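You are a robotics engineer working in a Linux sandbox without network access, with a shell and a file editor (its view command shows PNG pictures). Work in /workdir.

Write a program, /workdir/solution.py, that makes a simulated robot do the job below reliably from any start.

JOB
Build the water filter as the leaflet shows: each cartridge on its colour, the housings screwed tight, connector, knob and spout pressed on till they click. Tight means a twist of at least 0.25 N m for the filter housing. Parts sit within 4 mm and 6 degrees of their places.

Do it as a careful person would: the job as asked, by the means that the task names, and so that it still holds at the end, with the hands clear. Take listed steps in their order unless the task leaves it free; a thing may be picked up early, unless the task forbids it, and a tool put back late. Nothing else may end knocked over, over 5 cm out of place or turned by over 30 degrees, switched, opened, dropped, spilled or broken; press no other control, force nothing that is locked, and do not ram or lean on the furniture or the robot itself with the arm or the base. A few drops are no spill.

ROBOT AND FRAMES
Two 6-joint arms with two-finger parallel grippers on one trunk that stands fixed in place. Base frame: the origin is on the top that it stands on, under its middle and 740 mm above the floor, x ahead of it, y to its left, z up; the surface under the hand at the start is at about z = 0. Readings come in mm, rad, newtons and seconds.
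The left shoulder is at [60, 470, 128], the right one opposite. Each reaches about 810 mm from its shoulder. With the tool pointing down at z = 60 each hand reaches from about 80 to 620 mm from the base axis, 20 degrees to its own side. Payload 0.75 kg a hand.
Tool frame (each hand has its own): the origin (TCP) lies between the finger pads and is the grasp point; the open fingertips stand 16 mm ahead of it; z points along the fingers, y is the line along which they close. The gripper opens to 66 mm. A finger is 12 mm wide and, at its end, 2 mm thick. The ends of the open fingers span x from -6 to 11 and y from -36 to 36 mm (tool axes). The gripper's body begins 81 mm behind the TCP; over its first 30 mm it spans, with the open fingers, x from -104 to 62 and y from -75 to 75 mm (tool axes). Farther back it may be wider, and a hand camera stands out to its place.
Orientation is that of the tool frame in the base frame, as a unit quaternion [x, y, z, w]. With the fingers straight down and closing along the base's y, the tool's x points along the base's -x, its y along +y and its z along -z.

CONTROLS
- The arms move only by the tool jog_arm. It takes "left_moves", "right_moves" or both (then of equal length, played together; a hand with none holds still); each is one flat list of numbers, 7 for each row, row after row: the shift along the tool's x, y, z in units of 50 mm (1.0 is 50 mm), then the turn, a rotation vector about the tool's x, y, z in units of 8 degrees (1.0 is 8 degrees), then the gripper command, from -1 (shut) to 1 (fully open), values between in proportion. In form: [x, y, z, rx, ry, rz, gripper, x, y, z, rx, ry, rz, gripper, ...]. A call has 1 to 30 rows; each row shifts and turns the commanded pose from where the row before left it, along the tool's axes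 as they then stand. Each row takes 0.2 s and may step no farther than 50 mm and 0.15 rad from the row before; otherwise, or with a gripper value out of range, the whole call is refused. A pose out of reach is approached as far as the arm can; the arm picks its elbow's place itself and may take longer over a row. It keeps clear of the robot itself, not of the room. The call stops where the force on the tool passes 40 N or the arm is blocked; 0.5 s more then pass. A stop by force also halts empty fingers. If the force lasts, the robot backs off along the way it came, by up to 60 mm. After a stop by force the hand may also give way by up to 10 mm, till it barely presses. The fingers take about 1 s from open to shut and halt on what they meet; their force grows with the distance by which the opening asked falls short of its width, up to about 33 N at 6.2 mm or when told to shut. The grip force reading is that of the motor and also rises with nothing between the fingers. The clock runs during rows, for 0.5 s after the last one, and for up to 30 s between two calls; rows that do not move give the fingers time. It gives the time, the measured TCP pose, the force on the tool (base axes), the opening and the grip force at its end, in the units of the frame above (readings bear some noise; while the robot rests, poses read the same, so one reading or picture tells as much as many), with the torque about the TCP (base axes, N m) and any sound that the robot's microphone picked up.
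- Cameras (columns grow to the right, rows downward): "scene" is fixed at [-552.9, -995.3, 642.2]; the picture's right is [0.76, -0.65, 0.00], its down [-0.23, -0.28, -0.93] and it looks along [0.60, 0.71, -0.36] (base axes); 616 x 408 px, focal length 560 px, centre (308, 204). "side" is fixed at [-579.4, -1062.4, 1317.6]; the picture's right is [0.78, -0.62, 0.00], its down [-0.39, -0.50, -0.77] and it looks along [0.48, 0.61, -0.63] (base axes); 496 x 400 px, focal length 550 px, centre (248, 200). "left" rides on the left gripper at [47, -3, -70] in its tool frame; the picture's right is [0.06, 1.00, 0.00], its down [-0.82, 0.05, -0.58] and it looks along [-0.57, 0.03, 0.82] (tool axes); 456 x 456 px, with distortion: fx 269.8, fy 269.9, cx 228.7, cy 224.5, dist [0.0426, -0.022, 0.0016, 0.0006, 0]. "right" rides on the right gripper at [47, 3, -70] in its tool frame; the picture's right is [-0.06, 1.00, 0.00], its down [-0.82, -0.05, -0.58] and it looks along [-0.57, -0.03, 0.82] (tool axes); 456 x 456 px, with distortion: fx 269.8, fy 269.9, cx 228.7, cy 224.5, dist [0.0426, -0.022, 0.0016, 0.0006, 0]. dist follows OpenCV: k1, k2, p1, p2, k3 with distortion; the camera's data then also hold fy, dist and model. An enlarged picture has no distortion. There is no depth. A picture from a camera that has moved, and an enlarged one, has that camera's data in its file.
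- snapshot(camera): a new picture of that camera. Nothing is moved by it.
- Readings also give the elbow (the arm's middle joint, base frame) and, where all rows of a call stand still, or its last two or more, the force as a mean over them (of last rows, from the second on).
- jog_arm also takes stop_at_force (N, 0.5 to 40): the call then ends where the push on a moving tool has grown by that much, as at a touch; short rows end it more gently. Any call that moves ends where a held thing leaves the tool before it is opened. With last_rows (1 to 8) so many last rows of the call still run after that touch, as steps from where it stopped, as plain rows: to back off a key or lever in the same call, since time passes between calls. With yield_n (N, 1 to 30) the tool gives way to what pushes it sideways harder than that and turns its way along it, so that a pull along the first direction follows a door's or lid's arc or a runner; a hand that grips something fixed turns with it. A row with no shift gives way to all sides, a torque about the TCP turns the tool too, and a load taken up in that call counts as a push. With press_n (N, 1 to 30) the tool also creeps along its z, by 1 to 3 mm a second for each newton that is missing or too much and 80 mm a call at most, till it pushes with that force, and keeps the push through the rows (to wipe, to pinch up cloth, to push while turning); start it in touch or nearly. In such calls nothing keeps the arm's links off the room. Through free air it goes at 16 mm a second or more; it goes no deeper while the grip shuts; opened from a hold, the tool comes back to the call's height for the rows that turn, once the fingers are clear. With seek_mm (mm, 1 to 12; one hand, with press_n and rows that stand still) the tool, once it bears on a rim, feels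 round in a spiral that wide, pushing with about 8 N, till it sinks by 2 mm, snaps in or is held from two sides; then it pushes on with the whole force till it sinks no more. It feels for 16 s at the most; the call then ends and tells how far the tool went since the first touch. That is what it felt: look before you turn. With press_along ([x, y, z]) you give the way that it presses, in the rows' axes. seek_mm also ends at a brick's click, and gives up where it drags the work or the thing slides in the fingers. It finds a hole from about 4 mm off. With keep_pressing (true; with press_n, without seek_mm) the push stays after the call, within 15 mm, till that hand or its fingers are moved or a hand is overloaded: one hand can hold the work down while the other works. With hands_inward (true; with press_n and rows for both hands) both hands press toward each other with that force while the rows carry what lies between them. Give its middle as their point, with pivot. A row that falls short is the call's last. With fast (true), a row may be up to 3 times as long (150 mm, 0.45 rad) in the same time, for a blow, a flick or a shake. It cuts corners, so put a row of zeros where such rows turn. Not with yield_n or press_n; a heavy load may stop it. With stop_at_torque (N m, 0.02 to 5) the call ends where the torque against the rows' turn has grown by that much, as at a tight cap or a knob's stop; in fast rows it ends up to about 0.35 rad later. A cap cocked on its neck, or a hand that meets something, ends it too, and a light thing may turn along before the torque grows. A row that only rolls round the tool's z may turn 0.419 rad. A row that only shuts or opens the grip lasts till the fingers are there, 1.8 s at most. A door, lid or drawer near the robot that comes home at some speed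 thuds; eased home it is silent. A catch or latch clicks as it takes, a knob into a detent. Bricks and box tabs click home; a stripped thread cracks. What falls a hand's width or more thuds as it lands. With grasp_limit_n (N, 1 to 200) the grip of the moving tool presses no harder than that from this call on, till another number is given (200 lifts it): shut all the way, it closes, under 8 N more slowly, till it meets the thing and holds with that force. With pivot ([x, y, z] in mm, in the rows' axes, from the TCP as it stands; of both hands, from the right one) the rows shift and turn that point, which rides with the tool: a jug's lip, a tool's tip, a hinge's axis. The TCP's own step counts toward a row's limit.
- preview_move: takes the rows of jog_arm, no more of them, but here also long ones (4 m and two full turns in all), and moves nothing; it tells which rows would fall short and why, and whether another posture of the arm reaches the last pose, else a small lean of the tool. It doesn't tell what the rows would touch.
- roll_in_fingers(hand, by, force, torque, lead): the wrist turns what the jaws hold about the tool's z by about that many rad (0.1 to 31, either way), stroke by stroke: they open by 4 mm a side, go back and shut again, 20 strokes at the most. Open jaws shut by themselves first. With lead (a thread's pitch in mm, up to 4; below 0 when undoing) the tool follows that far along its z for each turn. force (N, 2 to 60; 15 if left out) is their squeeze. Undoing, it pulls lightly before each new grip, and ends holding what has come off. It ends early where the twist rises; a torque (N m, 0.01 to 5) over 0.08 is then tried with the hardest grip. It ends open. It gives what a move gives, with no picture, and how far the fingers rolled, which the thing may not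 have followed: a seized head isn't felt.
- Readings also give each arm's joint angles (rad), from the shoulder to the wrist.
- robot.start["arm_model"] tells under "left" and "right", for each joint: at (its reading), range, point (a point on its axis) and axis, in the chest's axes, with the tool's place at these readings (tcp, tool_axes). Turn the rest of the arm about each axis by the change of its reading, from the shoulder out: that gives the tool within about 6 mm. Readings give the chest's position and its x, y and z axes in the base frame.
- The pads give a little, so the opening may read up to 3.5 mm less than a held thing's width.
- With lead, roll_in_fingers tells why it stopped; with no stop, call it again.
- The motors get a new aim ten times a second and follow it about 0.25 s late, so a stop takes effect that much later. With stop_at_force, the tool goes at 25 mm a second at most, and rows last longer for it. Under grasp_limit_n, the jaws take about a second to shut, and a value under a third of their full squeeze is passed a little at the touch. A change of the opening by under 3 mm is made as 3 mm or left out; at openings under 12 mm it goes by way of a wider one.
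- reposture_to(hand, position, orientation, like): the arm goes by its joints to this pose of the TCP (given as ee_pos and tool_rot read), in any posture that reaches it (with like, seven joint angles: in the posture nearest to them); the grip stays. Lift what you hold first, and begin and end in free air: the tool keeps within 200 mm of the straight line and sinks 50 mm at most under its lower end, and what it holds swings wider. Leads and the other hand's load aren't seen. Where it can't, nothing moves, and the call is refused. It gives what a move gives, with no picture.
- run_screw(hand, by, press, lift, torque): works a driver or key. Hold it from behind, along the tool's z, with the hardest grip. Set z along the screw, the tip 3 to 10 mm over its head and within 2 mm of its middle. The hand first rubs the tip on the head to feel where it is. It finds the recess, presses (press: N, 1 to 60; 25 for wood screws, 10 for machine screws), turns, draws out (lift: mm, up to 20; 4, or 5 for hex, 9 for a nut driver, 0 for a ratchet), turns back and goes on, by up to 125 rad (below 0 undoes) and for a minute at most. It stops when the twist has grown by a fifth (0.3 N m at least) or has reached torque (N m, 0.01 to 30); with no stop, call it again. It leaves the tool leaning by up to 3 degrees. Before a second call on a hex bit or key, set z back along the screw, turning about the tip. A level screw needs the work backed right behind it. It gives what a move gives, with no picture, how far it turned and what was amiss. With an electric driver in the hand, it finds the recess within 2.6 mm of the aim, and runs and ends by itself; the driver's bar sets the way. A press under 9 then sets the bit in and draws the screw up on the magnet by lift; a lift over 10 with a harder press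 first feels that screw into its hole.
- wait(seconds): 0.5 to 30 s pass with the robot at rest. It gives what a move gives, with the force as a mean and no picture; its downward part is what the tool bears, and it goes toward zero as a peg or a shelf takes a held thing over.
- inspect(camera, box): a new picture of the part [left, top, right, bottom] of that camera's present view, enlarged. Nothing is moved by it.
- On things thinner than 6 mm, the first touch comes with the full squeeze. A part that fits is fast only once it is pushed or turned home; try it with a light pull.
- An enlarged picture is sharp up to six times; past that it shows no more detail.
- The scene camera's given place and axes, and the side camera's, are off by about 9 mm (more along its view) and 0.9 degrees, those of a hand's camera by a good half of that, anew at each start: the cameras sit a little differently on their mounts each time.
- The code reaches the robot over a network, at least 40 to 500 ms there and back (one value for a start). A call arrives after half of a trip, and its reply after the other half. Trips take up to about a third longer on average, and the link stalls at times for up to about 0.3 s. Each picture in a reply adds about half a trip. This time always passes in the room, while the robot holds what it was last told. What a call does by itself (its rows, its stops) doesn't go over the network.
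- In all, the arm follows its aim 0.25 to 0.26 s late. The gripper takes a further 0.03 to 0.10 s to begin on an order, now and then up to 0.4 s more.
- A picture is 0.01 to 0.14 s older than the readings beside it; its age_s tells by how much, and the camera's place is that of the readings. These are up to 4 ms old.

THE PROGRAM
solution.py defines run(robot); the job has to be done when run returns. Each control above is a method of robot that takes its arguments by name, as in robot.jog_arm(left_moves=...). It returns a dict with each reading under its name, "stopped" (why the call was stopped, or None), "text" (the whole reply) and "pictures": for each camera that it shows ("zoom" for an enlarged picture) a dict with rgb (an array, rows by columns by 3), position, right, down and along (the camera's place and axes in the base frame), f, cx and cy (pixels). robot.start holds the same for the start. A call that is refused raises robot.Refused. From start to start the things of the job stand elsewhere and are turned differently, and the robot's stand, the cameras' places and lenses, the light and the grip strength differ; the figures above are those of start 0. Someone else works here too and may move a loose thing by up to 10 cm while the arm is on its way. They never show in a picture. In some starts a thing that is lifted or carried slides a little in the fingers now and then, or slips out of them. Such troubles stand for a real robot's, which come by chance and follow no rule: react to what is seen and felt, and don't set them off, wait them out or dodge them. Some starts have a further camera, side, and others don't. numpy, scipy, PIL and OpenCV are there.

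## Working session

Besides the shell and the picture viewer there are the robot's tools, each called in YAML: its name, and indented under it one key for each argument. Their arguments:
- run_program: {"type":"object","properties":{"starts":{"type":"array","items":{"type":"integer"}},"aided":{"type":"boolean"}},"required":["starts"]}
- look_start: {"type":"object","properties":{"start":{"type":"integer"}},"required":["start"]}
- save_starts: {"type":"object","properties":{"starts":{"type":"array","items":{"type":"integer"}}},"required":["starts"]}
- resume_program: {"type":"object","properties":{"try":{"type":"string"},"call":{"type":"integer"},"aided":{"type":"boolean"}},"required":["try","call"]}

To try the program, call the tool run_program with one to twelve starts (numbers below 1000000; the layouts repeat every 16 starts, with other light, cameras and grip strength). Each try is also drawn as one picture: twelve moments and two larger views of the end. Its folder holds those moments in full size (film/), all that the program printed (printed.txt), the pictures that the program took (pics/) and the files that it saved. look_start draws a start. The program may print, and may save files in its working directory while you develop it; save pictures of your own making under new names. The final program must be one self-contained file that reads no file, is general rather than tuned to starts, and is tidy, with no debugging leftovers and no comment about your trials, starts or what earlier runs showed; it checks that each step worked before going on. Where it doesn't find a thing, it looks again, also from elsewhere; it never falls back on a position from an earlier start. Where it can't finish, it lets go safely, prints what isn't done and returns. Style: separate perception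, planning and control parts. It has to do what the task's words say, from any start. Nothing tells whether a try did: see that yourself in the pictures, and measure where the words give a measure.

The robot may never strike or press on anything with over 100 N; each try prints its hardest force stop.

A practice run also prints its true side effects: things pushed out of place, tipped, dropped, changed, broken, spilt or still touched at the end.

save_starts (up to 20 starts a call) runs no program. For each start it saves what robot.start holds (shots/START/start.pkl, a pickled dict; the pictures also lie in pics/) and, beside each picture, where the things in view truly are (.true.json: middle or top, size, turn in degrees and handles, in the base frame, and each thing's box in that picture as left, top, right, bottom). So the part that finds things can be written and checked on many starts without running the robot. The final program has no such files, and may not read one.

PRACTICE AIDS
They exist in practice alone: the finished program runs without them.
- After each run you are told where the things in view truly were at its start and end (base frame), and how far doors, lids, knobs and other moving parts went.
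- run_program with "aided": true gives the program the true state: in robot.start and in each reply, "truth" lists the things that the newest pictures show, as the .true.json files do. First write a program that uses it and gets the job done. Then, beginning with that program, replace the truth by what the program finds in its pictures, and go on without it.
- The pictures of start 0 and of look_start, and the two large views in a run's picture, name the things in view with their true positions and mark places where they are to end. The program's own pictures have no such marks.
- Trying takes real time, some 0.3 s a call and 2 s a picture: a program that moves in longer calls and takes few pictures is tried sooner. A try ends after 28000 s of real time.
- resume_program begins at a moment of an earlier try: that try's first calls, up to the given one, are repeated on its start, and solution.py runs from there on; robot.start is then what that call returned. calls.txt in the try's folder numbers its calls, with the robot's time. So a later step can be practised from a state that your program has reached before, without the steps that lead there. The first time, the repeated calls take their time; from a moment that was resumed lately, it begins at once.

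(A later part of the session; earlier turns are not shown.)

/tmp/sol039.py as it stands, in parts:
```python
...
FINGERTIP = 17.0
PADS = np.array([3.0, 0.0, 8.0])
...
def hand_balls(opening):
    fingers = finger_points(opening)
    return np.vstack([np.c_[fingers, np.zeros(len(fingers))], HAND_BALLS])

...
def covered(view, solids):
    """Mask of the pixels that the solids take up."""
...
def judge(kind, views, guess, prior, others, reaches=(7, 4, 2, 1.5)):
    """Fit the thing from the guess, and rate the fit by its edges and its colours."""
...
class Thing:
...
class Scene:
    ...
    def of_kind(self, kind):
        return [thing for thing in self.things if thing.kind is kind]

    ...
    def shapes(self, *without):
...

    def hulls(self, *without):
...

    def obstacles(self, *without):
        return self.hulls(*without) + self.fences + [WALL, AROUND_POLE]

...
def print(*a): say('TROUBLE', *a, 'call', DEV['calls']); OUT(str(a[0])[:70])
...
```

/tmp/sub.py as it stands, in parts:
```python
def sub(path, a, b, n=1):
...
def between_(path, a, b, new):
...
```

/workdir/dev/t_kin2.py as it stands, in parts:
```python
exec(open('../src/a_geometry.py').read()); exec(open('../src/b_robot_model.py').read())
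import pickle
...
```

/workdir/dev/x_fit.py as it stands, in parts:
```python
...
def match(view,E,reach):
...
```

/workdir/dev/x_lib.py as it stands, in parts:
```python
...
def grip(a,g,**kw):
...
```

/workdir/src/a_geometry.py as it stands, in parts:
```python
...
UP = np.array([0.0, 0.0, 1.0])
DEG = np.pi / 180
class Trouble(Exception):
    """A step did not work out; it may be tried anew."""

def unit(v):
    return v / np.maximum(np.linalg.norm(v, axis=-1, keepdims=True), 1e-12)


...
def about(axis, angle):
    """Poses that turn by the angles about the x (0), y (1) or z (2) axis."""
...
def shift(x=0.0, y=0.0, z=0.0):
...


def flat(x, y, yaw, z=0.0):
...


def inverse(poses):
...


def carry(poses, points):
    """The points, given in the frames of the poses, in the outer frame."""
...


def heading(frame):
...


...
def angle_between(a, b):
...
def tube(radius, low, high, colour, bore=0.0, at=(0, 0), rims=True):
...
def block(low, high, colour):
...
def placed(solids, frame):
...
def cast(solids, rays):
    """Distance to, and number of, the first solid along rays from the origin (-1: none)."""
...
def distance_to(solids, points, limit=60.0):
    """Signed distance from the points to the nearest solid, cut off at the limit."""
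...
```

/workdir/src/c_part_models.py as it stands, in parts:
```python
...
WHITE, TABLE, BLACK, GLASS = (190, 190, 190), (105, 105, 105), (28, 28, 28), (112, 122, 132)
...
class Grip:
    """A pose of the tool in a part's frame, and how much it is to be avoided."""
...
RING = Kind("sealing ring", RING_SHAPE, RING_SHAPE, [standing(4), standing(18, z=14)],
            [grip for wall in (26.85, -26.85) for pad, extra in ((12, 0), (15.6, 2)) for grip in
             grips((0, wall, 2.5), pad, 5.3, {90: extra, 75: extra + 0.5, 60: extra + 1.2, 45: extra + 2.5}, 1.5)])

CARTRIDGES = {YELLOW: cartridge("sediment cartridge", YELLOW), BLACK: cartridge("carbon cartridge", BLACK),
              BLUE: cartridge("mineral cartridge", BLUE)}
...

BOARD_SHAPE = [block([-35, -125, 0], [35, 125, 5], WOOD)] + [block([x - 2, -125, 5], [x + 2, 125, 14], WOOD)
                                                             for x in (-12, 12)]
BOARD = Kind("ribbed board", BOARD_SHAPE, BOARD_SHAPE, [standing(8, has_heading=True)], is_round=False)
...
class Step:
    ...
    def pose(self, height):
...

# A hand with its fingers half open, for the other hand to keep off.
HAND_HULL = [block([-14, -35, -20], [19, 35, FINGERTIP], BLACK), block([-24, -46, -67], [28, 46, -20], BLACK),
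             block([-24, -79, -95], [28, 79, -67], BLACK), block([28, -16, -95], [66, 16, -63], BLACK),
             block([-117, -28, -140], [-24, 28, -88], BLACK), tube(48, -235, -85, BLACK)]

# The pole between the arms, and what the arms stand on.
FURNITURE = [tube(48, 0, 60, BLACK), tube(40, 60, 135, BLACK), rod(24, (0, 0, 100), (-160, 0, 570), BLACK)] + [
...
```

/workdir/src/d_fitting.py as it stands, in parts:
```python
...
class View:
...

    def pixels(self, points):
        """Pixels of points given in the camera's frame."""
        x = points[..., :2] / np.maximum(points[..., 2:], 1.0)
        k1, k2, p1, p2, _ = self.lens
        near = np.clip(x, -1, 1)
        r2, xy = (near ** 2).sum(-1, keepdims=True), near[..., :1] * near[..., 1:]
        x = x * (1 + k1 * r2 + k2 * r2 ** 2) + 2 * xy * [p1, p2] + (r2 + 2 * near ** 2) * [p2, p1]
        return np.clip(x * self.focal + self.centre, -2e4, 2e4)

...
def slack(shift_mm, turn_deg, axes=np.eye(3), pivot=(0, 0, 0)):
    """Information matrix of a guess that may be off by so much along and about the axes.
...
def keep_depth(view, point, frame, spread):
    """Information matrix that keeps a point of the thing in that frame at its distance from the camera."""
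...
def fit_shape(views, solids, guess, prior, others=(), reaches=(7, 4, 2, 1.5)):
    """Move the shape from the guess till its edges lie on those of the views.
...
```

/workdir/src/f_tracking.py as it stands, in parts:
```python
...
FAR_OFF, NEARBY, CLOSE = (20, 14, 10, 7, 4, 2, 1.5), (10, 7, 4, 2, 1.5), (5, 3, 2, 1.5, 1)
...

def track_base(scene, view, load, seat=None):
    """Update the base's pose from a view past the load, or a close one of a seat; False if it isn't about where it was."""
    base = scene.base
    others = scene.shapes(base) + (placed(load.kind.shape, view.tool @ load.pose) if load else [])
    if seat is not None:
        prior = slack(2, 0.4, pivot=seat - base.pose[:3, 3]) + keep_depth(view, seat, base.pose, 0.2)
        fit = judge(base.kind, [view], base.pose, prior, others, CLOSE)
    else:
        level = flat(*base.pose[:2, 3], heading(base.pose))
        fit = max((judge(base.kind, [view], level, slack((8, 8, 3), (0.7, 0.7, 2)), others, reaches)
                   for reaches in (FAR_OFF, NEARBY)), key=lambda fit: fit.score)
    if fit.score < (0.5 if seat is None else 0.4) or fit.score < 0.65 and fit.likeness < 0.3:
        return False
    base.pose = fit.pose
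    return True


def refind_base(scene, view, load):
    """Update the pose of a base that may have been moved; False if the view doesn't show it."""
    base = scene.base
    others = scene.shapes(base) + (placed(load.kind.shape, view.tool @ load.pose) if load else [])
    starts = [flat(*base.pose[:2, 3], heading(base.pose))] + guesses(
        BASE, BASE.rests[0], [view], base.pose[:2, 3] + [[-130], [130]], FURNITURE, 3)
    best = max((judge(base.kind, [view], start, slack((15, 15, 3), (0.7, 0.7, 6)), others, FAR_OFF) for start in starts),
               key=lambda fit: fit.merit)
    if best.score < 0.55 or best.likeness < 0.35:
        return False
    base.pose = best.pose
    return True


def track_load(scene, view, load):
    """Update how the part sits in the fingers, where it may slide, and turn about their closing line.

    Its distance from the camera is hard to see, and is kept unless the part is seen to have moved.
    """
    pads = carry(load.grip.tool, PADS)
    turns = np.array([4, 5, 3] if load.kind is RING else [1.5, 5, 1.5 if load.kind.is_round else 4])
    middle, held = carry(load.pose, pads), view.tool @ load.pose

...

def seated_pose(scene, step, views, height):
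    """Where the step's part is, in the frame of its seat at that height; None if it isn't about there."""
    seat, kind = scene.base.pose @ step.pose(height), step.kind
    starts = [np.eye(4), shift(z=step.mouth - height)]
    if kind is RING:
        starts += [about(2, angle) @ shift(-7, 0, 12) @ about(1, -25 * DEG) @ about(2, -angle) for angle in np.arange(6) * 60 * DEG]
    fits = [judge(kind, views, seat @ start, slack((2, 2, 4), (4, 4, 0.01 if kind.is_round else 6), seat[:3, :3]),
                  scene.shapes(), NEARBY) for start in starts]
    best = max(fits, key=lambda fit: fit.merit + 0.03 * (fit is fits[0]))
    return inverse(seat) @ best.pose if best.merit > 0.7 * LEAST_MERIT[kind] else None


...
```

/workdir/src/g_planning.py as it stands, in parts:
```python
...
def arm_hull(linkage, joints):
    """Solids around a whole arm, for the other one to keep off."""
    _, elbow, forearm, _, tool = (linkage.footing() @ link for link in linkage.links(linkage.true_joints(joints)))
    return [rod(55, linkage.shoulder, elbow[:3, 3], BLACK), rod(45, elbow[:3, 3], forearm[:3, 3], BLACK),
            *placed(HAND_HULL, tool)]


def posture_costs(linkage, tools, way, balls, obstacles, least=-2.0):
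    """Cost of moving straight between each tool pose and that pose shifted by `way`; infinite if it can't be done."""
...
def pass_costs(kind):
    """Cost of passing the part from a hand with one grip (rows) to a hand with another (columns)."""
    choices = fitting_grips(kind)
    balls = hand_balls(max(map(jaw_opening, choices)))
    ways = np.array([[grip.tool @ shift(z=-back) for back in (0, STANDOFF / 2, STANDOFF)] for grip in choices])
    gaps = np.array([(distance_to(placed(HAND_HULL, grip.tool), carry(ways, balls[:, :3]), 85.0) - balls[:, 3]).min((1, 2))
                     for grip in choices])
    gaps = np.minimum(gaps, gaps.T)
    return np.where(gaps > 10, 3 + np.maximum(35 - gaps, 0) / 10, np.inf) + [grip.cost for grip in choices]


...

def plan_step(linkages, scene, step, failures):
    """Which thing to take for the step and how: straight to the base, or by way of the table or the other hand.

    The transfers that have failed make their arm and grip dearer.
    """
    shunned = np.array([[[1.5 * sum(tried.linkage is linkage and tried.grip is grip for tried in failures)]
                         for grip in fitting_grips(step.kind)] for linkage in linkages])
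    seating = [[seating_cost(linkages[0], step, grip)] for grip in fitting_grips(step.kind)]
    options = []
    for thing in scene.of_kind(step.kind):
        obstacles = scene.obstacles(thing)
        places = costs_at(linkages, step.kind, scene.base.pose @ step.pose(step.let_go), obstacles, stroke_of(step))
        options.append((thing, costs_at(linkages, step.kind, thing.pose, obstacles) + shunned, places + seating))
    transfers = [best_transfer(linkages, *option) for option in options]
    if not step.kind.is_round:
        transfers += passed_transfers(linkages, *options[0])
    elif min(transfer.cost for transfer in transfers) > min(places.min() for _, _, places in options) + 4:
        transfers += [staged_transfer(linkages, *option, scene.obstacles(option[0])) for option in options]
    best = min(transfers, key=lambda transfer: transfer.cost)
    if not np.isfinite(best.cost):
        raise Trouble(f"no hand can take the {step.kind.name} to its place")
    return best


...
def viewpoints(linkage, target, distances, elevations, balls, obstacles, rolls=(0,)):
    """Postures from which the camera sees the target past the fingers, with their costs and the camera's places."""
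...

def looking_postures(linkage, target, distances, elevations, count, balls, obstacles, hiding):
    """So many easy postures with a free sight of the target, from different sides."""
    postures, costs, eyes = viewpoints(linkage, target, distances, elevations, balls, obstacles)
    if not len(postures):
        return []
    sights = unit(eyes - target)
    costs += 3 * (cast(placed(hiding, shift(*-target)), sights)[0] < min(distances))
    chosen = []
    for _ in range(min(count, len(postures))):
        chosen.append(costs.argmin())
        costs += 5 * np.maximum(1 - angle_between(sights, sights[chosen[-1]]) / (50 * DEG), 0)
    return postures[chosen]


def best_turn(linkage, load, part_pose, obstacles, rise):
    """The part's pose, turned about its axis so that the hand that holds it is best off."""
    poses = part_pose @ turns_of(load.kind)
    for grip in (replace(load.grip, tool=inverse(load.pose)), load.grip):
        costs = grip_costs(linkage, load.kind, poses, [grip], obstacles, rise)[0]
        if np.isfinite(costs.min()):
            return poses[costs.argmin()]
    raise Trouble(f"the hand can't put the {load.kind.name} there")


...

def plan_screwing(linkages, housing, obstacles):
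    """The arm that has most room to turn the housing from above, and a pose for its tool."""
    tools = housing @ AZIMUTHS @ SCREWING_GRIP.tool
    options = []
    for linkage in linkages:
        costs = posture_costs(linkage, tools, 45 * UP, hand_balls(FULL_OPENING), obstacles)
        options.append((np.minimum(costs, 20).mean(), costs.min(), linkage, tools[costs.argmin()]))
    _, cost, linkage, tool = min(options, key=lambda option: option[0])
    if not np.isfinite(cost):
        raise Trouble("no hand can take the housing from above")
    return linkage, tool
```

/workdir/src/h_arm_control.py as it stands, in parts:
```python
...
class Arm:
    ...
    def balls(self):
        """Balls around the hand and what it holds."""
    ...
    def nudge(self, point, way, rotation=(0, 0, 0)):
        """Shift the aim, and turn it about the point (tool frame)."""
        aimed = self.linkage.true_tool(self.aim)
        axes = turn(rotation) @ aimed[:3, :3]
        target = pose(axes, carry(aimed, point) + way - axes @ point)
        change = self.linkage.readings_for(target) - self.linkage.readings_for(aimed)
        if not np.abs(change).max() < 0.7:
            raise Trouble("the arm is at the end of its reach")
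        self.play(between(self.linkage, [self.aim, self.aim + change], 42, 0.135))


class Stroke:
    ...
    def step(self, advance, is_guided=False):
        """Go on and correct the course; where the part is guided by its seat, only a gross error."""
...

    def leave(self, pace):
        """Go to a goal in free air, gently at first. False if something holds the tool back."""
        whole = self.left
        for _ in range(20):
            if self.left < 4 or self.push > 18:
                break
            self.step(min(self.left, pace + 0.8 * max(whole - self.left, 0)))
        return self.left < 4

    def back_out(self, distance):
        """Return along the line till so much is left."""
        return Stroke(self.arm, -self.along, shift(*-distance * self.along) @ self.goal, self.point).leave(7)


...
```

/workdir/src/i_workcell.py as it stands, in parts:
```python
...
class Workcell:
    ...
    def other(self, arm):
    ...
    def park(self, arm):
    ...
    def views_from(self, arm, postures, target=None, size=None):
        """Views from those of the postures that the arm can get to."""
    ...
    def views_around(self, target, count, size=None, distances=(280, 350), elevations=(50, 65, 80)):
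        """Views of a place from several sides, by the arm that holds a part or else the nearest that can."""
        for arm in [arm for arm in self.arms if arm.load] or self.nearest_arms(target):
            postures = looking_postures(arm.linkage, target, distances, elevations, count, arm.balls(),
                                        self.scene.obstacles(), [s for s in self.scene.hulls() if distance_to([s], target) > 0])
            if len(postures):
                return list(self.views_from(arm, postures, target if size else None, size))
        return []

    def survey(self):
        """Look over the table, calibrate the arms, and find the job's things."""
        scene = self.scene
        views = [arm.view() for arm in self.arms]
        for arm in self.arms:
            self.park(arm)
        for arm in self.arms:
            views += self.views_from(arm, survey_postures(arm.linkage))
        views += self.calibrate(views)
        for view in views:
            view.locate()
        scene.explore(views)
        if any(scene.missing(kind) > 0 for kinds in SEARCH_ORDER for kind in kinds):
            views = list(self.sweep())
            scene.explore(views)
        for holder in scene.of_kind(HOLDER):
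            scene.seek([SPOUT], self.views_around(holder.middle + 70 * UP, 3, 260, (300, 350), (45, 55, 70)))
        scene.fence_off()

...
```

View /tmp/m1.png

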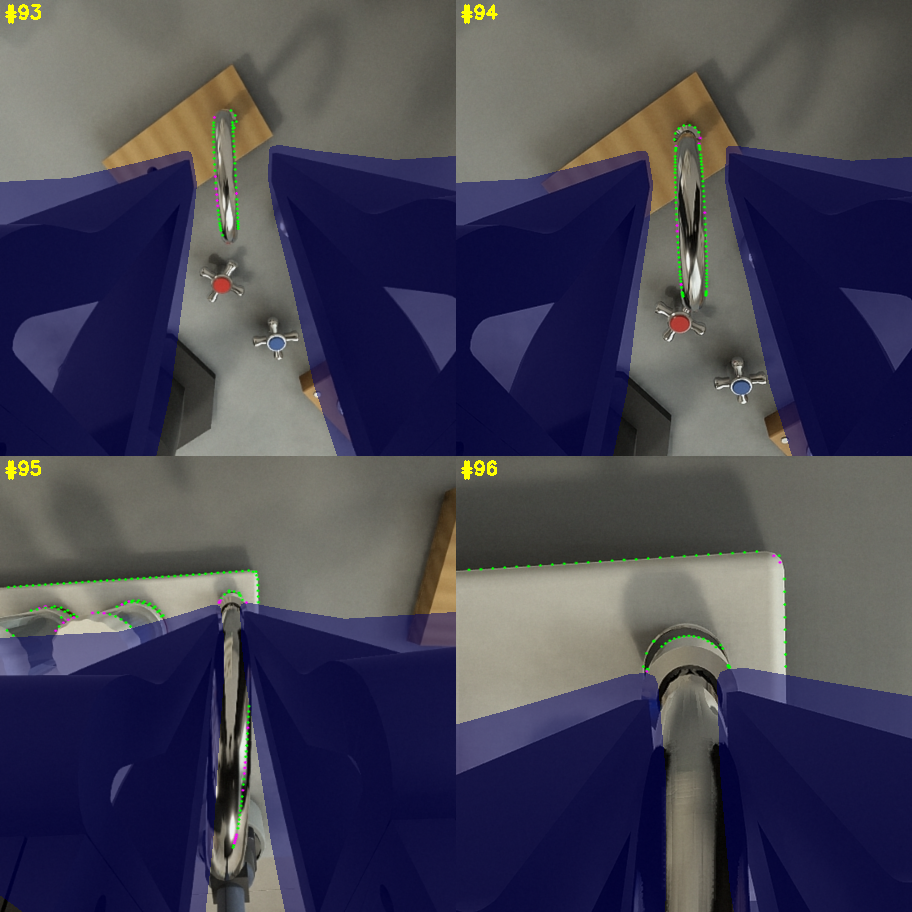

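View /tmp/m.png

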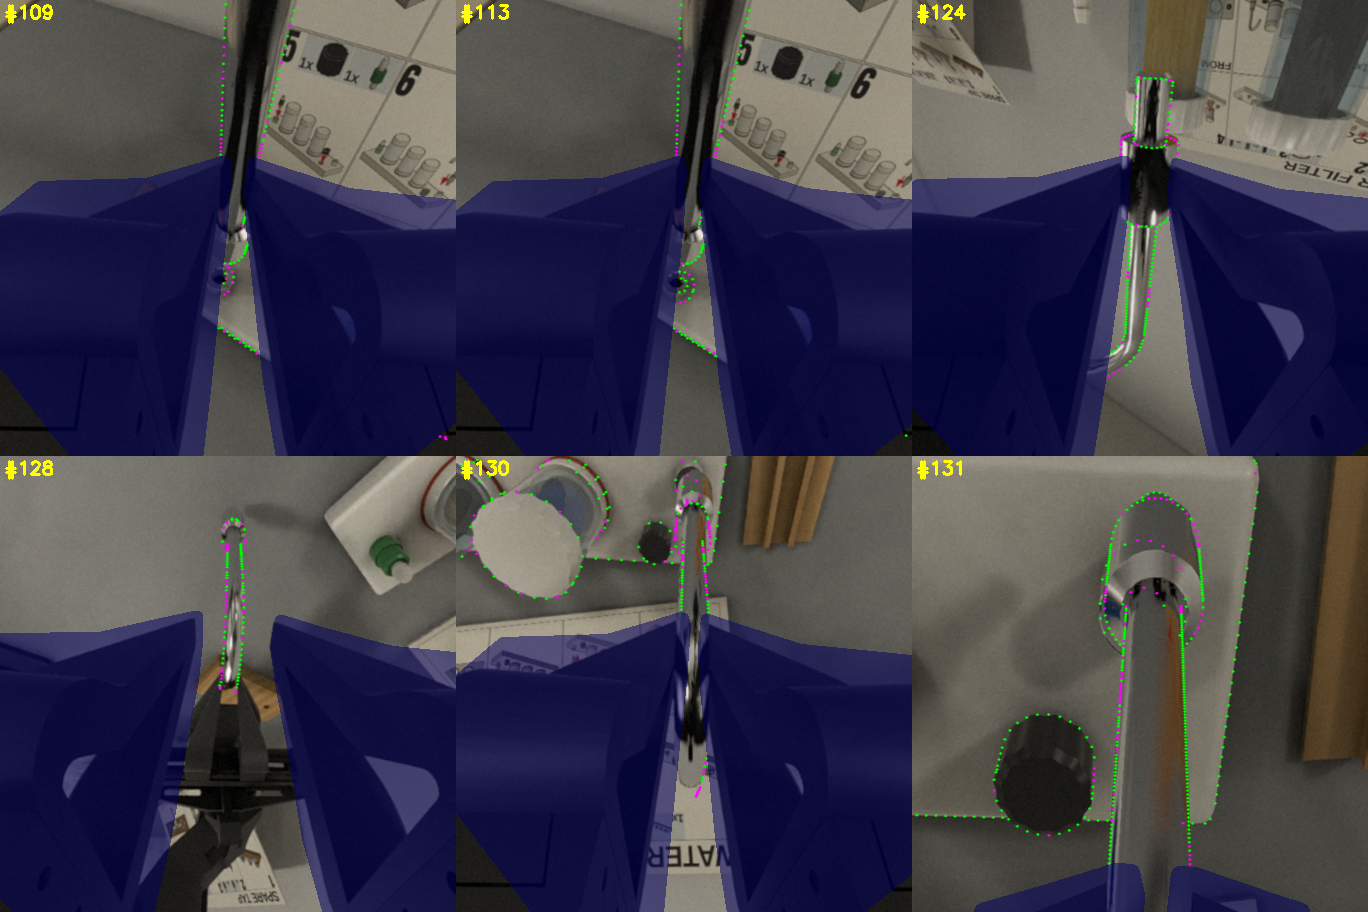

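```bash
cd /workdir; ls runs/039_start34; python3 - <<'EOF'
import glob,re,collections
C=collections.defaultdict(collections.Counter)
for d in sorted(glob.glob('runs/039*')):
    k=None
    for l in open(d+'/trace.txt',errors='ignore'):
        m=re.match(r'!  plan (\w+ \w+)',l)
        if m: k=m.group(1).split()[1]
        m=re.match(r'!   enter (\w+)',l)
        if m:
            C[k][m.group(1)]+=1
            if m.group(1)=='False': C[k]['F'+d[-2:]]+=1
for k,v in C.items(): print(k,dict(v))
EOF
grep -a -h "TROUBLE\|GIVEN" runs/039*/trace.txt | sed 's/call [0-9]*//' | cut -c1-110 | sort | uniq -c | sort -rn; for s in 36 38 39 41; do echo == $s; grep -a "^!" runs/039_start$s/trace.txt | grep -a -B3 -A2 "seated.*False" | head -9 | cut -c1-170; done
```

```text
calls.txt
ck00.pkl
ck01.pkl
ck02.pkl
ck03.pkl
ck04.pkl
ck05.pkl
ck06.pkl
ck07.pkl
ck08.pkl
ck09.pkl
ck10.pkl
ck11.pkl
ck12.pkl
film
film.png
pics
printed.txt
solution.py
trace.txt
views.pkl
ring {'True': 36}
cartridge {'True': 23, 'False': 1, 'F42': 1}
housing {'True': 17, 'False': 14, 'F37': 14}
knob {'True': 4, 'False': 4, 'F43': 4}
connector {'True': 4}
spout {'True': 2}
     23 ! TROUBLE sealing ring: no hand can take the sealing ring to its place 
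     10 ! TROUBLE filter spout: it has gone from its place 
      9 ! TROUBLE filter housing: it has gone from its place 
      6 ! TROUBLE sealing ring: the arm is at the end of its reach 
      6 ! TROUBLE filter housing: it doesn't pass over the cartridge 
      5 ! TROUBLE filter spout: no hand can take the filter spout to its place 
      5 ! GIVEN UP the sealing ring didn't get into its place
      4 ! TROUBLE sealing ring: there is none to be seen 
      4 ! TROUBLE hose connector: the arm doesn't follow its aim 
      4 ! TROUBLE filter housing: the arm is at the end of its reach 
      3 ! TROUBLE filter housing: the arm doesn't follow its aim 
      3 ! GIVEN UP the filter housing didn't get into its place
      2 ! TROUBLE filter housing: it doesn't go into its place 
      2 ! GIVEN UP the filter spout didn't get into its place
      1 ! TROUBLE sealing ring: the fingers didn't close on it 
      1 ! TROUBLE mineral cartridge: the left arm stopped: stopped in row 1 (left hand): the held thing left the tool;
      1 ! TROUBLE hose connector: it has gone from its place 
      1 ! TROUBLE filter spout: it can't be made out over its place 
      1 ! TROUBLE filter housing: the base isn't to be seen 
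      1 ! TROUBLE filter housing: it can't be made out over its place 
== 36
!  plan sealing ring at [138. 298.] L slope 90 cost 6.7   
!   picked w5.1 grip 32.9
!   enter True left 0.5 push 6 call 113
!   seated #35 False 0.54 vs 0.67 [ 0.4 -0.2  8.7] [17.8 14.5 -0.8] TRUE [229.  36.  46.] y-63 t19 z[32.0, 60.0]
!   seated #36 False 0.83 vs 0.82 [1.1 0.2 6.6] [13.6 12.  -0. ] TRUE [229.  36.  46.] y-63 t19 z[32.0, 60.0]
!  plan sealing ring at [228. 298.] L slope 90 cost 6.8   
!   picked w5.1 grip 32.7
== 38
!  plan sealing ring at [453. 297.] L slope 90 cost 6.6   
!   picked w5.1 grip 30.7
!   enter True left -1.8 push 1 call 220
!   seated #45 False 0.86 vs 0.85 [ 0.3 -0.   6. ] [-2.3 -8.   0. ] TRUE [308. -16.  44.] y-109 t14 z[35.0, 54.0]
!   seated #46 False 0.79 vs 0.48 [-1.2  0.7  4.5] [ -3.6 -12.4  -0. ] TRUE [308. -16.  44.] y-109 t14 z[35.0, 54.0]
! TROUBLE sealing ring: no hand can take the sealing ring to its place call 229
! TROUBLE sealing ring: no hand can take the sealing ring to its place call 230
== 39
!  plan sealing ring at [403. 324.] L slope 90 cost 6.3   
!   picked w5.0 grip 33.1
!   enter True left -1.8 push -0 call 124
!   seated #35 False 0.86 vs 0.87 [0.4 0.4 6. ] [ 4.5 -3.9 -0. ] TRUE [277.  93.  44.] y-64 t16 z[34.0, 55.0]
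!   seated #36 False 0.55 vs 0.82 [-0.  0.  8.] [  4.7 -13.8  -1. ] TRUE [277.  93.  44.] y-64 t16 z[34.0, 55.0]
!  plan sealing ring at [314. 321.] L slope 90 cost 6.3   
!   picked w5.0 grip 32.7
== 41
!  plan sealing ring at [405. 342.] L slope 90 cost 6.2   
!   picked w4.7 grip 33.4
!   enter True left 0.7 push 2 call 118
!   seated #35 False 0.84 vs 0.81 [0.7 0.2 5. ] [-5.5 -9.  -0. ] TRUE [222.  84.  44.] y-68 t13 z[34.0, 54.0]
!   seated #36 False 0.87 vs 0.85 [1.  0.7 4.7] [ -5.9 -10.5   0. ] TRUE [222.  84.  44.] y-68 t13 z[34.0, 54.0]
!  plan sealing ring at [225. 326.] L slope 90 cost 6.4   
!   picked w4.7 grip 32.3
!   enter True left 0.0 push 0 call 169
!   seated #41 False 0.75 vs 0.69 [-0.1 -1.   7.2] [-2.   2.9  0. ] TRUE [221.  84.  37.] y-69 t0 z[34.0, 39.0]
```

```bash
cd /workdir; grep -a -B22 -A16 "left the tool" runs/039_start42/trace.txt | cut -c1-220 | head -60; echo; grep -a -A200 "plan flow knob" runs/039_start43/trace.txt | grep -a -v "adv" | head -40 | cut -c1-220
```

```text
!  plan mineral cartridge at [ 67. 215.] L slope 90 cost 0.3   
  > pick 347
  > approach 347
   track #57 True 0.90/0.80/74 0.86/0.81/74 d[-0.2  0.5 -0.3] r[ 0.1  0.1 -0. ] at [ 66.5 215.4  47. ] TRUE [ 67. 217.  48.] y-164 t0 z[0.0, 95.0]
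      350 adv16.0 left66.3 off0.6 tw0.3 push-12(2) lag-3.0 lat4 w54.0
      351 adv15.5 left53.0 off0.5 tw0.6 push1(4) lag-0.7 lat1 w54.0
      352 adv8.3 left43.8 off0.5 tw0.6 push0(3) lag-1.7 lat1 w54.0
      353 adv3.2 left41.2 off0.3 tw0.2 push-0(3) lag-1.1 lat1 w54.0
      354 adv1.8 left38.9 off0.3 tw0.1 push-0(3) lag-1.6 lat1 w54.0
      355 adv1.5 left37.7 off0.1 tw0.1 push-0(3) lag-1.3 lat1 w54.0
   track #58 True 0.95/0.80/141 d[-0.  -0.1  0.2] r[-0.2  0.   0. ] at [ 66.5 215.5  47.2] TRUE [ 67. 217.  48.] y-164 t0 z[0.0, 95.0]
      357 adv7.0 left31.0 off0.4 tw0.2 push-0(3) lag-0.8 lat1 w54.0
      358 adv7.0 left23.7 off0.8 tw0.2 push0(3) lag-1.1 lat1 w54.0
      359 adv7.0 left16.9 off0.8 tw0.2 push1(4) lag-0.9 lat2 w54.0
      360 adv7.0 left10.3 off0.6 tw0.4 push-0(3) lag-0.5 lat1 w54.0
      361 adv5.6 left4.3 off0.2 tw0.5 push0(3) lag-0.9 lat2 w54.0
      362 adv2.3 left1.9 off0.7 tw0.3 push-1(3) lag-0.9 lat1 w54.0
      363 adv1.5 left0.4 off0.6 tw0.3 push1(4) lag-0.9 lat1 w54.0
      365 adv7.0 left44.8 off5.2 tw1.0 push-9(5) lag8.8 lat0 w35.1
      366 adv7.1 left39.2 off2.2 tw0.7 push-8(6) lag10.3 lat1 w35.1
      367 adv11.7 left27.4 off1.1 tw0.4 push0(6) lag10.2 lat1 w35.1
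      368 adv21.1 left6.7 off1.6 tw0.1 push-1(5) lag10.6 lat1 w36.5
!   STOPPED jog_arm stopped in row 1 (left hand): the held thing left the tool; the commanded pose is now the measured one call 369
      369 adv6.7 left4.6 off1.1 tw0.0 push-4(1) lag0.0 lat2 w0.0
! TROUBLE mineral cartridge: the left arm stopped: stopped in row 1 (left hand): the held thing left the tool; the commanded pose is now the measured one call 369
  > recover 369
!  plan mineral cartridge at [ 67. 214.] L slope 75 cost 0.4   
  > pick 377
  > approach 377
   track #62 True 0.88/0.80/95 0.88/0.81/94 0.21/0.34/67 0.20/0.34/67 d[-0.3 -0.5 -0.4] r[-0.3  0.2  0. ] at [ 67.1 213.6  47.2] TRUE [ 67. 215.  48.] y-158 t0 z[0.0, 95.0]
      380 adv16.0 left70.1 off0.5 tw0.5 push-11(3) lag0.6 lat1 w54.0
      381 adv16.0 left54.2 off0.9 tw0.3 push-0(3) lag0.8 lat1 w54.0
      382 adv8.9 left46.3 off0.9 tw0.4 push1(4) lag1.8 lat2 w54.0
      383 adv4.6 left40.2 off0.9 tw0.3 push-0(3) lag0.2 lat2 w54.0
      384 adv1.5 left38.6 off0.5 tw0.4 push0(3) lag0.1 lat1 w54.0
   track #63 True 0.93/0.82/207 d[-0.3  0.3  0.4] r[-0.  0. -0.] at [ 66.9 213.9  47.6] TRUE [ 67. 215.  48.] y-158 t0 z[0.0, 95.0]
      386 adv7.0 left31.6 off1.1 tw0.4 push0(4) lag0.5 lat2 w54.0
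      387 adv7.0 left23.7 off0.5 tw0.6 push0(4) lag-0.4 lat1 w54.0
      388 adv7.0 left17.4 off0.6 tw0.3 push-1(2) lag0.3 lat1 w54.0
      389 adv7.0 left10.9 off0.5 tw0.3 push-0(3) lag0.9 lat1 w54.0
      390 adv6.0 left4.6 off0.2 tw0.5 push0(4) lag0.6 lat1 w54.0

!  plan flow knob at [180. 116.] L slope 90 cost 0.9   
  > pick 849
  > approach 849
   track #83 True 0.77/0.75/37 0.89/0.76/37 0.31/0.58/44 0.25/0.67/46 0.36/0.68/46 0.39/0.66/46 0.31/0.62/44 d[-0.2  0.2 -0.9] r[ 0. -0.  0.] at [180.  115.9   9.3] TRUE [177. 118.  11.] y31 t0 z[0.0, 21.0]
   track #84 True 0.67/0.80/137 d[ 0.3 -0.4 -0.4] r[-0.   0.1  0. ] at [180.3 115.5   8.9] TRUE [177. 118.  11.] y31 t0 z[0.0, 21.0]
!   picked w26.6 grip 32.9
  > insert 871
  > hover 871
   track_base #85 True 0.77/0.73/100 0.80/0.73/98 d[ 0.6  0.3 -0.2] r[ 0.2 -0.   0.1] at [373.8 156.3  28.2] TRUE [370. 158.  29.] y80 t0 z[0.0, 58.0]
   track_load #85 True 0.51/0.00/35 d[-0.3 -0.3 -0.1] r[ 0.1 -0.2  0. ] at [419.6 284.4 131.2] TRUE [416. 287. 133.] y-40 t0 z[123.0, 144.0]
   track_base #86 True 0.77/0.84/59 d[-0.7  0.2  0.5] r[-0.2  0.1 -0.1] at [373.2 156.6  28.7] TRUE [370. 158.  29.] y80 t0 z[0.0, 58.0]
   track_load #86 True 0.51/0.00/54 d[ 0.1 -0.4  0.1] r[0.1 0.  0. ] at [420.7 282.9  71.7] TRUE [418. 285.  74.] y-39 t1 z[63.0, 85.0]
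  > enter 881
!   enter False left 9.6 push 15 call 889
   track_base #87 True 0.76/0.84/61 d[-0.   0.1  0.2] r[-0.1  0.1 -0. ] at [373.2 156.8  29. ] TRUE [370. 158.  29.] y80 t0 z[0.0, 58.0]
   track_load #87 True 0.54/0.00/54 0.57/0.00/54 0.65/0.00/54 0.59/0.00/54 0.66/0.00/56 0.57/0.00/54 0.58/0.00/45 d[ 0.8 -0.4 -2.6] r[-0.3 -4.6  0. ] at [421.8 284.3  72.8] TRUE [418. 285.  72.] y-39 t1 z[62.0, 83.0]
  > enter 903
!   enter False left 12.3 push 15 call 917
   track_base #88 True 0.79/0.84/57 d[ 0.3 -0.   0.2] r[-0.1  0.1  0. ] at [373.5 156.8  29.2] TRUE [370. 158.  29.] y80 t0 z[0.0, 58.0]
   track_load #88 True 0.66/0.00/55 0.59/0.00/54 0.56/0.00/55 0.62/0.00/55 0.58/0.00/53 0.62/0.00/53 0.49/0.00/45 d[ 0.2 -0.2  0.1] r[0.  0.1 0. ] at [419.9 282.9  72.8] TRUE [416. 284.  73.] y-40 t5 z[61.0, 85.0]
  > enter 929
!   enter False left 13.7 push 16 call 937
   track_base #89 True 0.83/0.84/112 d[-0.  -0.1  0.3] r[-0.1  0.   0. ] at [373.6 156.8  29.4] TRUE [370. 158.  29.] y80 t0 z[0.0, 58.0]
   track_load #89 True 0.68/0.00/55 0.72/0.00/55 0.31/0.00/55 0.61/0.00/56 0.63/0.00/53 0.61/0.00/55 0.48/0.00/47 d[-0.2  0.1 -0.1] r[-0.  0. -0.] at [423.1 284.7  72.4] TRUE [419. 286.  72.] y-40 t4 z[60.0, 84.0]
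  > enter 949
!   enter False left 14.4 push 18 call 963
   track_base #90 True 0.83/0.86/60 d[ 0.1 -0.   0. ] r[-0.  0. -0.] at [373.6 156.7  29.5] TRUE [370. 158.  29.] y80 t0 z[0.0, 58.0]
   track_load #90 True 0.56/0.00/55 0.57/0.00/56 0.56/0.00/57 0.57/0.00/58 0.54/0.00/57 0.53/0.00/53 0.49/0.00/45 d[-0. -0. -0.] r[0.  0.1 0. ] at [423.  282.8  73. ] TRUE [419. 284.  73.] y-40 t4 z[61.0, 84.0]
  > enter 977
!   HEARD snap call 995
!   enter True left 0.0 push 16 call 995
  > release 995
! STEP 10 call 1003 t 1134 real 1794
!  plan hose connector at [ 141. -267.] R slope 20 cost 2.8   
  > pick 1003
  > approach 1003
   track #91 True 0.88/0.82/105 0.88/0.82/105 0.18/0.41/108 0.35/0.63/110 0.16/0.37/111 0.49/0.69/115 0.20/0.44/114 d[-0.6  0.2 -0. ] r[-0.1  0.1  0.2] at [ 140.8 -267.3    8.6] TRUE [ 137. -266.   10.] y-141 t90 z[0.0, 
   track #92 True 0.84/0.78/165 d[-0.1 -0.   0.1] r[-0.   0.1  0.1] at [ 140.7 -267.4    8.7] TRUE [ 137. -266.   10.] y-141 t90 z[0.0, 19.0]
```

```bash
cd /workdir; cp -r src /tmp/src_before; cat > /tmp/e.py <<'EOF'
exec(open('/tmp/sub.py').read())
# ---- geometry / models
sub('src/a_geometry.py','''def unit(v):''','''class OutOfReach(Trouble):
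    """The arm can't go where it should."""


def unit(v):''')
between_('src/c_part_models.py','# A hand with its fingers half open','# The pole between','''
def hand_hull(opening=40.0):
    """Solids around a hand, for the other one to keep off."""
    tips, roots = opening / 2 + 15, opening / 2 + 26
    return [block([-14, -tips, -20], [19, tips, FINGERTIP], BLACK), block([-24, -roots, -67], [28, roots, -20], BLACK),
            block([-24, -79, -95], [28, 79, -67], BLACK), block([28, -16, -95], [66, 16, -63], BLACK),
            block([-117, -28, -140], [-24, 28, -88], BLACK), tube(48, -235, -85, BLACK)]


''')
sub('src/g_planning.py','*placed(HAND_HULL, tool)]','*placed(hand_hull(), tool)]')
sub('src/g_planning.py','placed(HAND_HULL, grip.tool)','placed(hand_hull(), grip.tool)')
sub('src/c_part_models.py','''CARTRIDGES = {''','''# The fingertips on a ring that lies round its collar.
PRESSING_GRIP = Grip(shift(z=4.8 + FINGERTIP) @ about(1, np.pi) @ shift(x=-4), 52, 0)

CARTRIDGES = {''')
sub('src/c_part_models.py','''
BOARD_SHAPE =''','''SPOUT_LANDMARKS = np.array([[0, 0, 0], [0, 0, 30], [0, 0, 80], [34, 0, 154], [66, 0, 130]], float)

BOARD_SHAPE =''')
# ---- perception
sub('src/d_fitting.py','''    def pixels(self, points):''','''    def move(self, correction):
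        self.pose = correction @ self.pose
        self.from_world = inverse(self.pose)

    def pixels(self, points):''')
between_('src/f_tracking.py','def track_base(','def refind_base','''def fit_seat(scene, view, seat, others, reaches):
    """Fit the base to a view of one of its seats."""
    base = scene.base
    prior = slack(2, 0.4, pivot=seat - base.pose[:3, 3]) + keep_depth(view, seat, base.pose, 0.2)
    return judge(base.kind, [view], base.pose, prior, others, reaches)


def around_base(scene, tool, load):
    """All that may hide the base or lie behind it."""
    return scene.shapes(scene.base) + (placed(load.kind.shape, tool @ load.pose) if load else [])


def track_base(scene, view, load, seat=None):
    """Update the base's pose from a view past the load, or a close one of a seat; False if it isn't about where it was."""
    base, others = scene.base, around_base(scene, view.tool, load)
    if seat is not None:
        fit = fit_seat(scene, view, seat, others, CLOSE)
    else:
        level = flat(*base.pose[:2, 3], heading(base.pose))
        fit = max((judge(base.kind, [view], level, slack((8, 8, 3), (0.7, 0.7, 2)), others, reaches)
                   for reaches in (FAR_OFF, NEARBY)), key=lambda fit: fit.score)
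    if fit.score < (0.5 if seat is None else 0.4) or fit.score < 0.65 and fit.likeness < 0.3:
        return False
    base.pose = fit.pose
    return True


''')
sub('src/f_tracking.py','''    base = scene.base
    others = scene.shapes(base) + (placed(load.kind.shape, view.tool @ load.pose) if load else [])
    starts''','''    base, others = scene.base, around_base(scene, view.tool, load)
    starts''')
between_('src/f_tracking.py','def track_load(','def seated_pose','''def fit_load(scene, views, tool, load, scale, reaches, angle=0, slide=0, twist=0, more=0):
    """Fit a held part, starting from where it is if it has swung about the fingers' closing line, slid and twisted."""
    pads = carry(load.grip.tool, PADS)
    middle = carry(load.pose, pads)
    guess = tool @ shift(*middle) @ about(1, angle * DEG) @ shift(*-middle) @ load.pose @ flat(0, 0, twist * DEG, slide)
    turns = np.array([4, 5, 3] if load.kind is RING else [1.5, 5, 1.5 if load.kind.is_round else 4])
    prior = slack(scale * np.array([3, 1.5, 3]), scale * turns, tool[:3, :3], guess[:3, :3] @ (pads - slide * UP))
    return fit_shape(views, load.kind.shape, guess, prior + more, scene.shapes(), reaches)


def track_load(scene, view, load):
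    """Update how the part sits in the fingers from a view of the hand that holds it.

    Its distance from the camera is hard to see, and is kept unless the part is seen to have moved.
    """
    fit_from = functools.partial(fit_load, scene, [view], view.tool, load)
    pads, held = carry(load.grip.tool, PADS), view.tool @ load.pose
    best = kept = fit_from(0.3, CLOSE, more=keep_depth(view, held[:3, 3], held, 0.08))

    def rating(fit):
        return fit.score * min(fit.count / max(kept.count, 1), 1)

    moved = np.linalg.norm(carry(kept.pose, pads) - carry(held, pads))
    if load.was_pushed or kept.score < 0.5 or moved > 1.5 or angle_between(kept.pose[:3, 2], held[:3, 2]) > 3 * DEG:
        fits = [fit_from(1, NEARBY, slide=slide) for slide in np.arange(0, 0.18 * load.kind.size, 5.0)]
        free = max(fits + [fit_from(1.5, FAR_OFF, angle) for angle in (0, -12, 12, -25, 25)], key=rating)
        best = free if rating(free) > rating(kept) + 0.08 else kept
    if best.score < 0.38:
        return False
    load.pose = inverse(view.tool) @ best.pose
    return True


def witness_load(scene, views, tool, load, seat):
    """Update how the part sits in the fingers from views of the other hand, which are lined up on the seat."""
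    for view in views:
        view.clear &= covered(view, placed(hand_hull(load.grip.width), tool)) == 0
        fit = fit_seat(scene, view, seat, around_base(scene, tool, load), NEARBY)
        if fit.score > 0.45:
            view.move(scene.base.pose @ inverse(fit.pose))
    trial = replace(load)
    for change, amounts in (("angle", (0, -3, 3, -6, 6, -10, 10, -15, 15, -21, 21)), ("twist", (0, -5, 5, -11, 11, -18, 18)),
                            ("slide", (0, -5, 5, 10, 15))):
        fits = [fit_load(scene, views, tool, trial, 1, NEARBY, **{change: amount}) for amount in amounts]
        best = max(fits, key=lambda fit: fit.score + 0.02 * (fit is fits[0]))
        trial.pose = inverse(tool) @ best.pose
    if best.score < 0.45 or best.count < 50:
        return False
    load.pose = trial.pose
    return True


''')
# ---- planning
between_('src/g_planning.py','def looking_postures','def best_turn','''def looking_postures(linkage, points, distances, elevations, count, balls, obstacles, hiding):
    """So many easy postures with a free sight of the points, from different sides."""
    postures, costs, eyes = viewpoints(linkage, points.mean(0), distances, elevations, balls, obstacles)
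    if not len(postures):
        return []
    for point in points:
        between_them = placed([s for s in hiding if distance_to([s], point) > 0], shift(*-point))
        costs += 3 * (cast(between_them, unit(eyes - point))[0] < min(distances))
    chosen, sights = [], unit(eyes - points.mean(0))
    for _ in range(min(count, len(postures))):
        chosen.append(costs.argmin())
        costs += 5 * np.maximum(1 - angle_between(sights, sights[chosen[-1]]) / (50 * DEG), 0)
    return postures[chosen]


''')
between_('src/g_planning.py','def plan_screwing',None,'''def plan_from_above(linkages, tools, opening, obstacles):
    """The arm that has most room at these poses of its tool, and the best of them."""
    options = []
    for linkage in linkages:
        costs = posture_costs(linkage, tools, 45 * UP, hand_balls(opening), obstacles)
        options.append((np.minimum(costs, 20).mean(), costs.min(), linkage, tools[costs.argmin()]))
    _, cost, linkage, tool = min(options, key=lambda option: option[0])
    if not np.isfinite(cost):
        raise Trouble("no hand can get at it from above")
    return linkage, tool
''')
sub('src/g_planning.py','''def plan_step(linkages, scene, step, failures):
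    """Which thing to take''','''def plan_step(linkages, scene, step, things, failures):
    """Which of the things to take''')
sub('src/g_planning.py','for thing in scene.of_kind(step.kind):\n        obstacles = scene.obstacles(thing)','for thing in things:\n        obstacles = scene.obstacles(thing)')
# ---- arm control
sub('src/h_arm_control.py','raise Trouble("the arm is at the end of its reach")','raise OutOfReach("the arm is at the end of its reach")')
between_('src/h_arm_control.py','    def leave(self','    def back_out','''    def leave(self, pace):
        """Go to a goal in free air, gently at first. False if something holds the tool back."""
        whole = self.left
        for _ in range(20):
            if self.left < 4 or self.push > 18:
                break
            try:
                self.step(min(self.left, pace + 0.8 * max(whole - self.left, 0)))
            except OutOfReach:
                break
        return self.left < max(4, whole / 2) and self.push <= 18

''')
# ---- workcell
between_('src/i_workcell.py','            postures = looking_postures(arm.linkage, target,','            if len(postures):','''            postures = looking_postures(arm.linkage, target[None], distances, elevations, count, arm.balls(),
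                                        self.scene.obstacles(), self.scene.hulls())
''')
sub('src/i_workcell.py','''    def survey(self):''','''    def witness_views(self, holder, points):
        """Views of points near a hand that holds a part, by the other hand, which then gets out of the way again."""
        arm, scene = self.other(holder), self.scene
        hull = arm_hull(holder.linkage, holder.joints)
        hiding, held = scene.hulls() + hull, Thing(holder.load.kind, holder.tool @ holder.load.pose)
        scene.things.append(held)
        try:
            postures = looking_postures(arm.linkage, points, (280, 360, 450), (20, 35, 50), 2, arm.balls(),
                                        scene.obstacles() + hull, hiding)
            views = list(self.views_from(arm, postures, points.mean(0), 1.3 * np.ptp(points[:, 2]) + 40))
            self.park(arm)
        finally:
            scene.things.remove(held)
        return views

    def survey(self):''')
EOF
python3 /tmp/e.py
```

```text
(no output)
```

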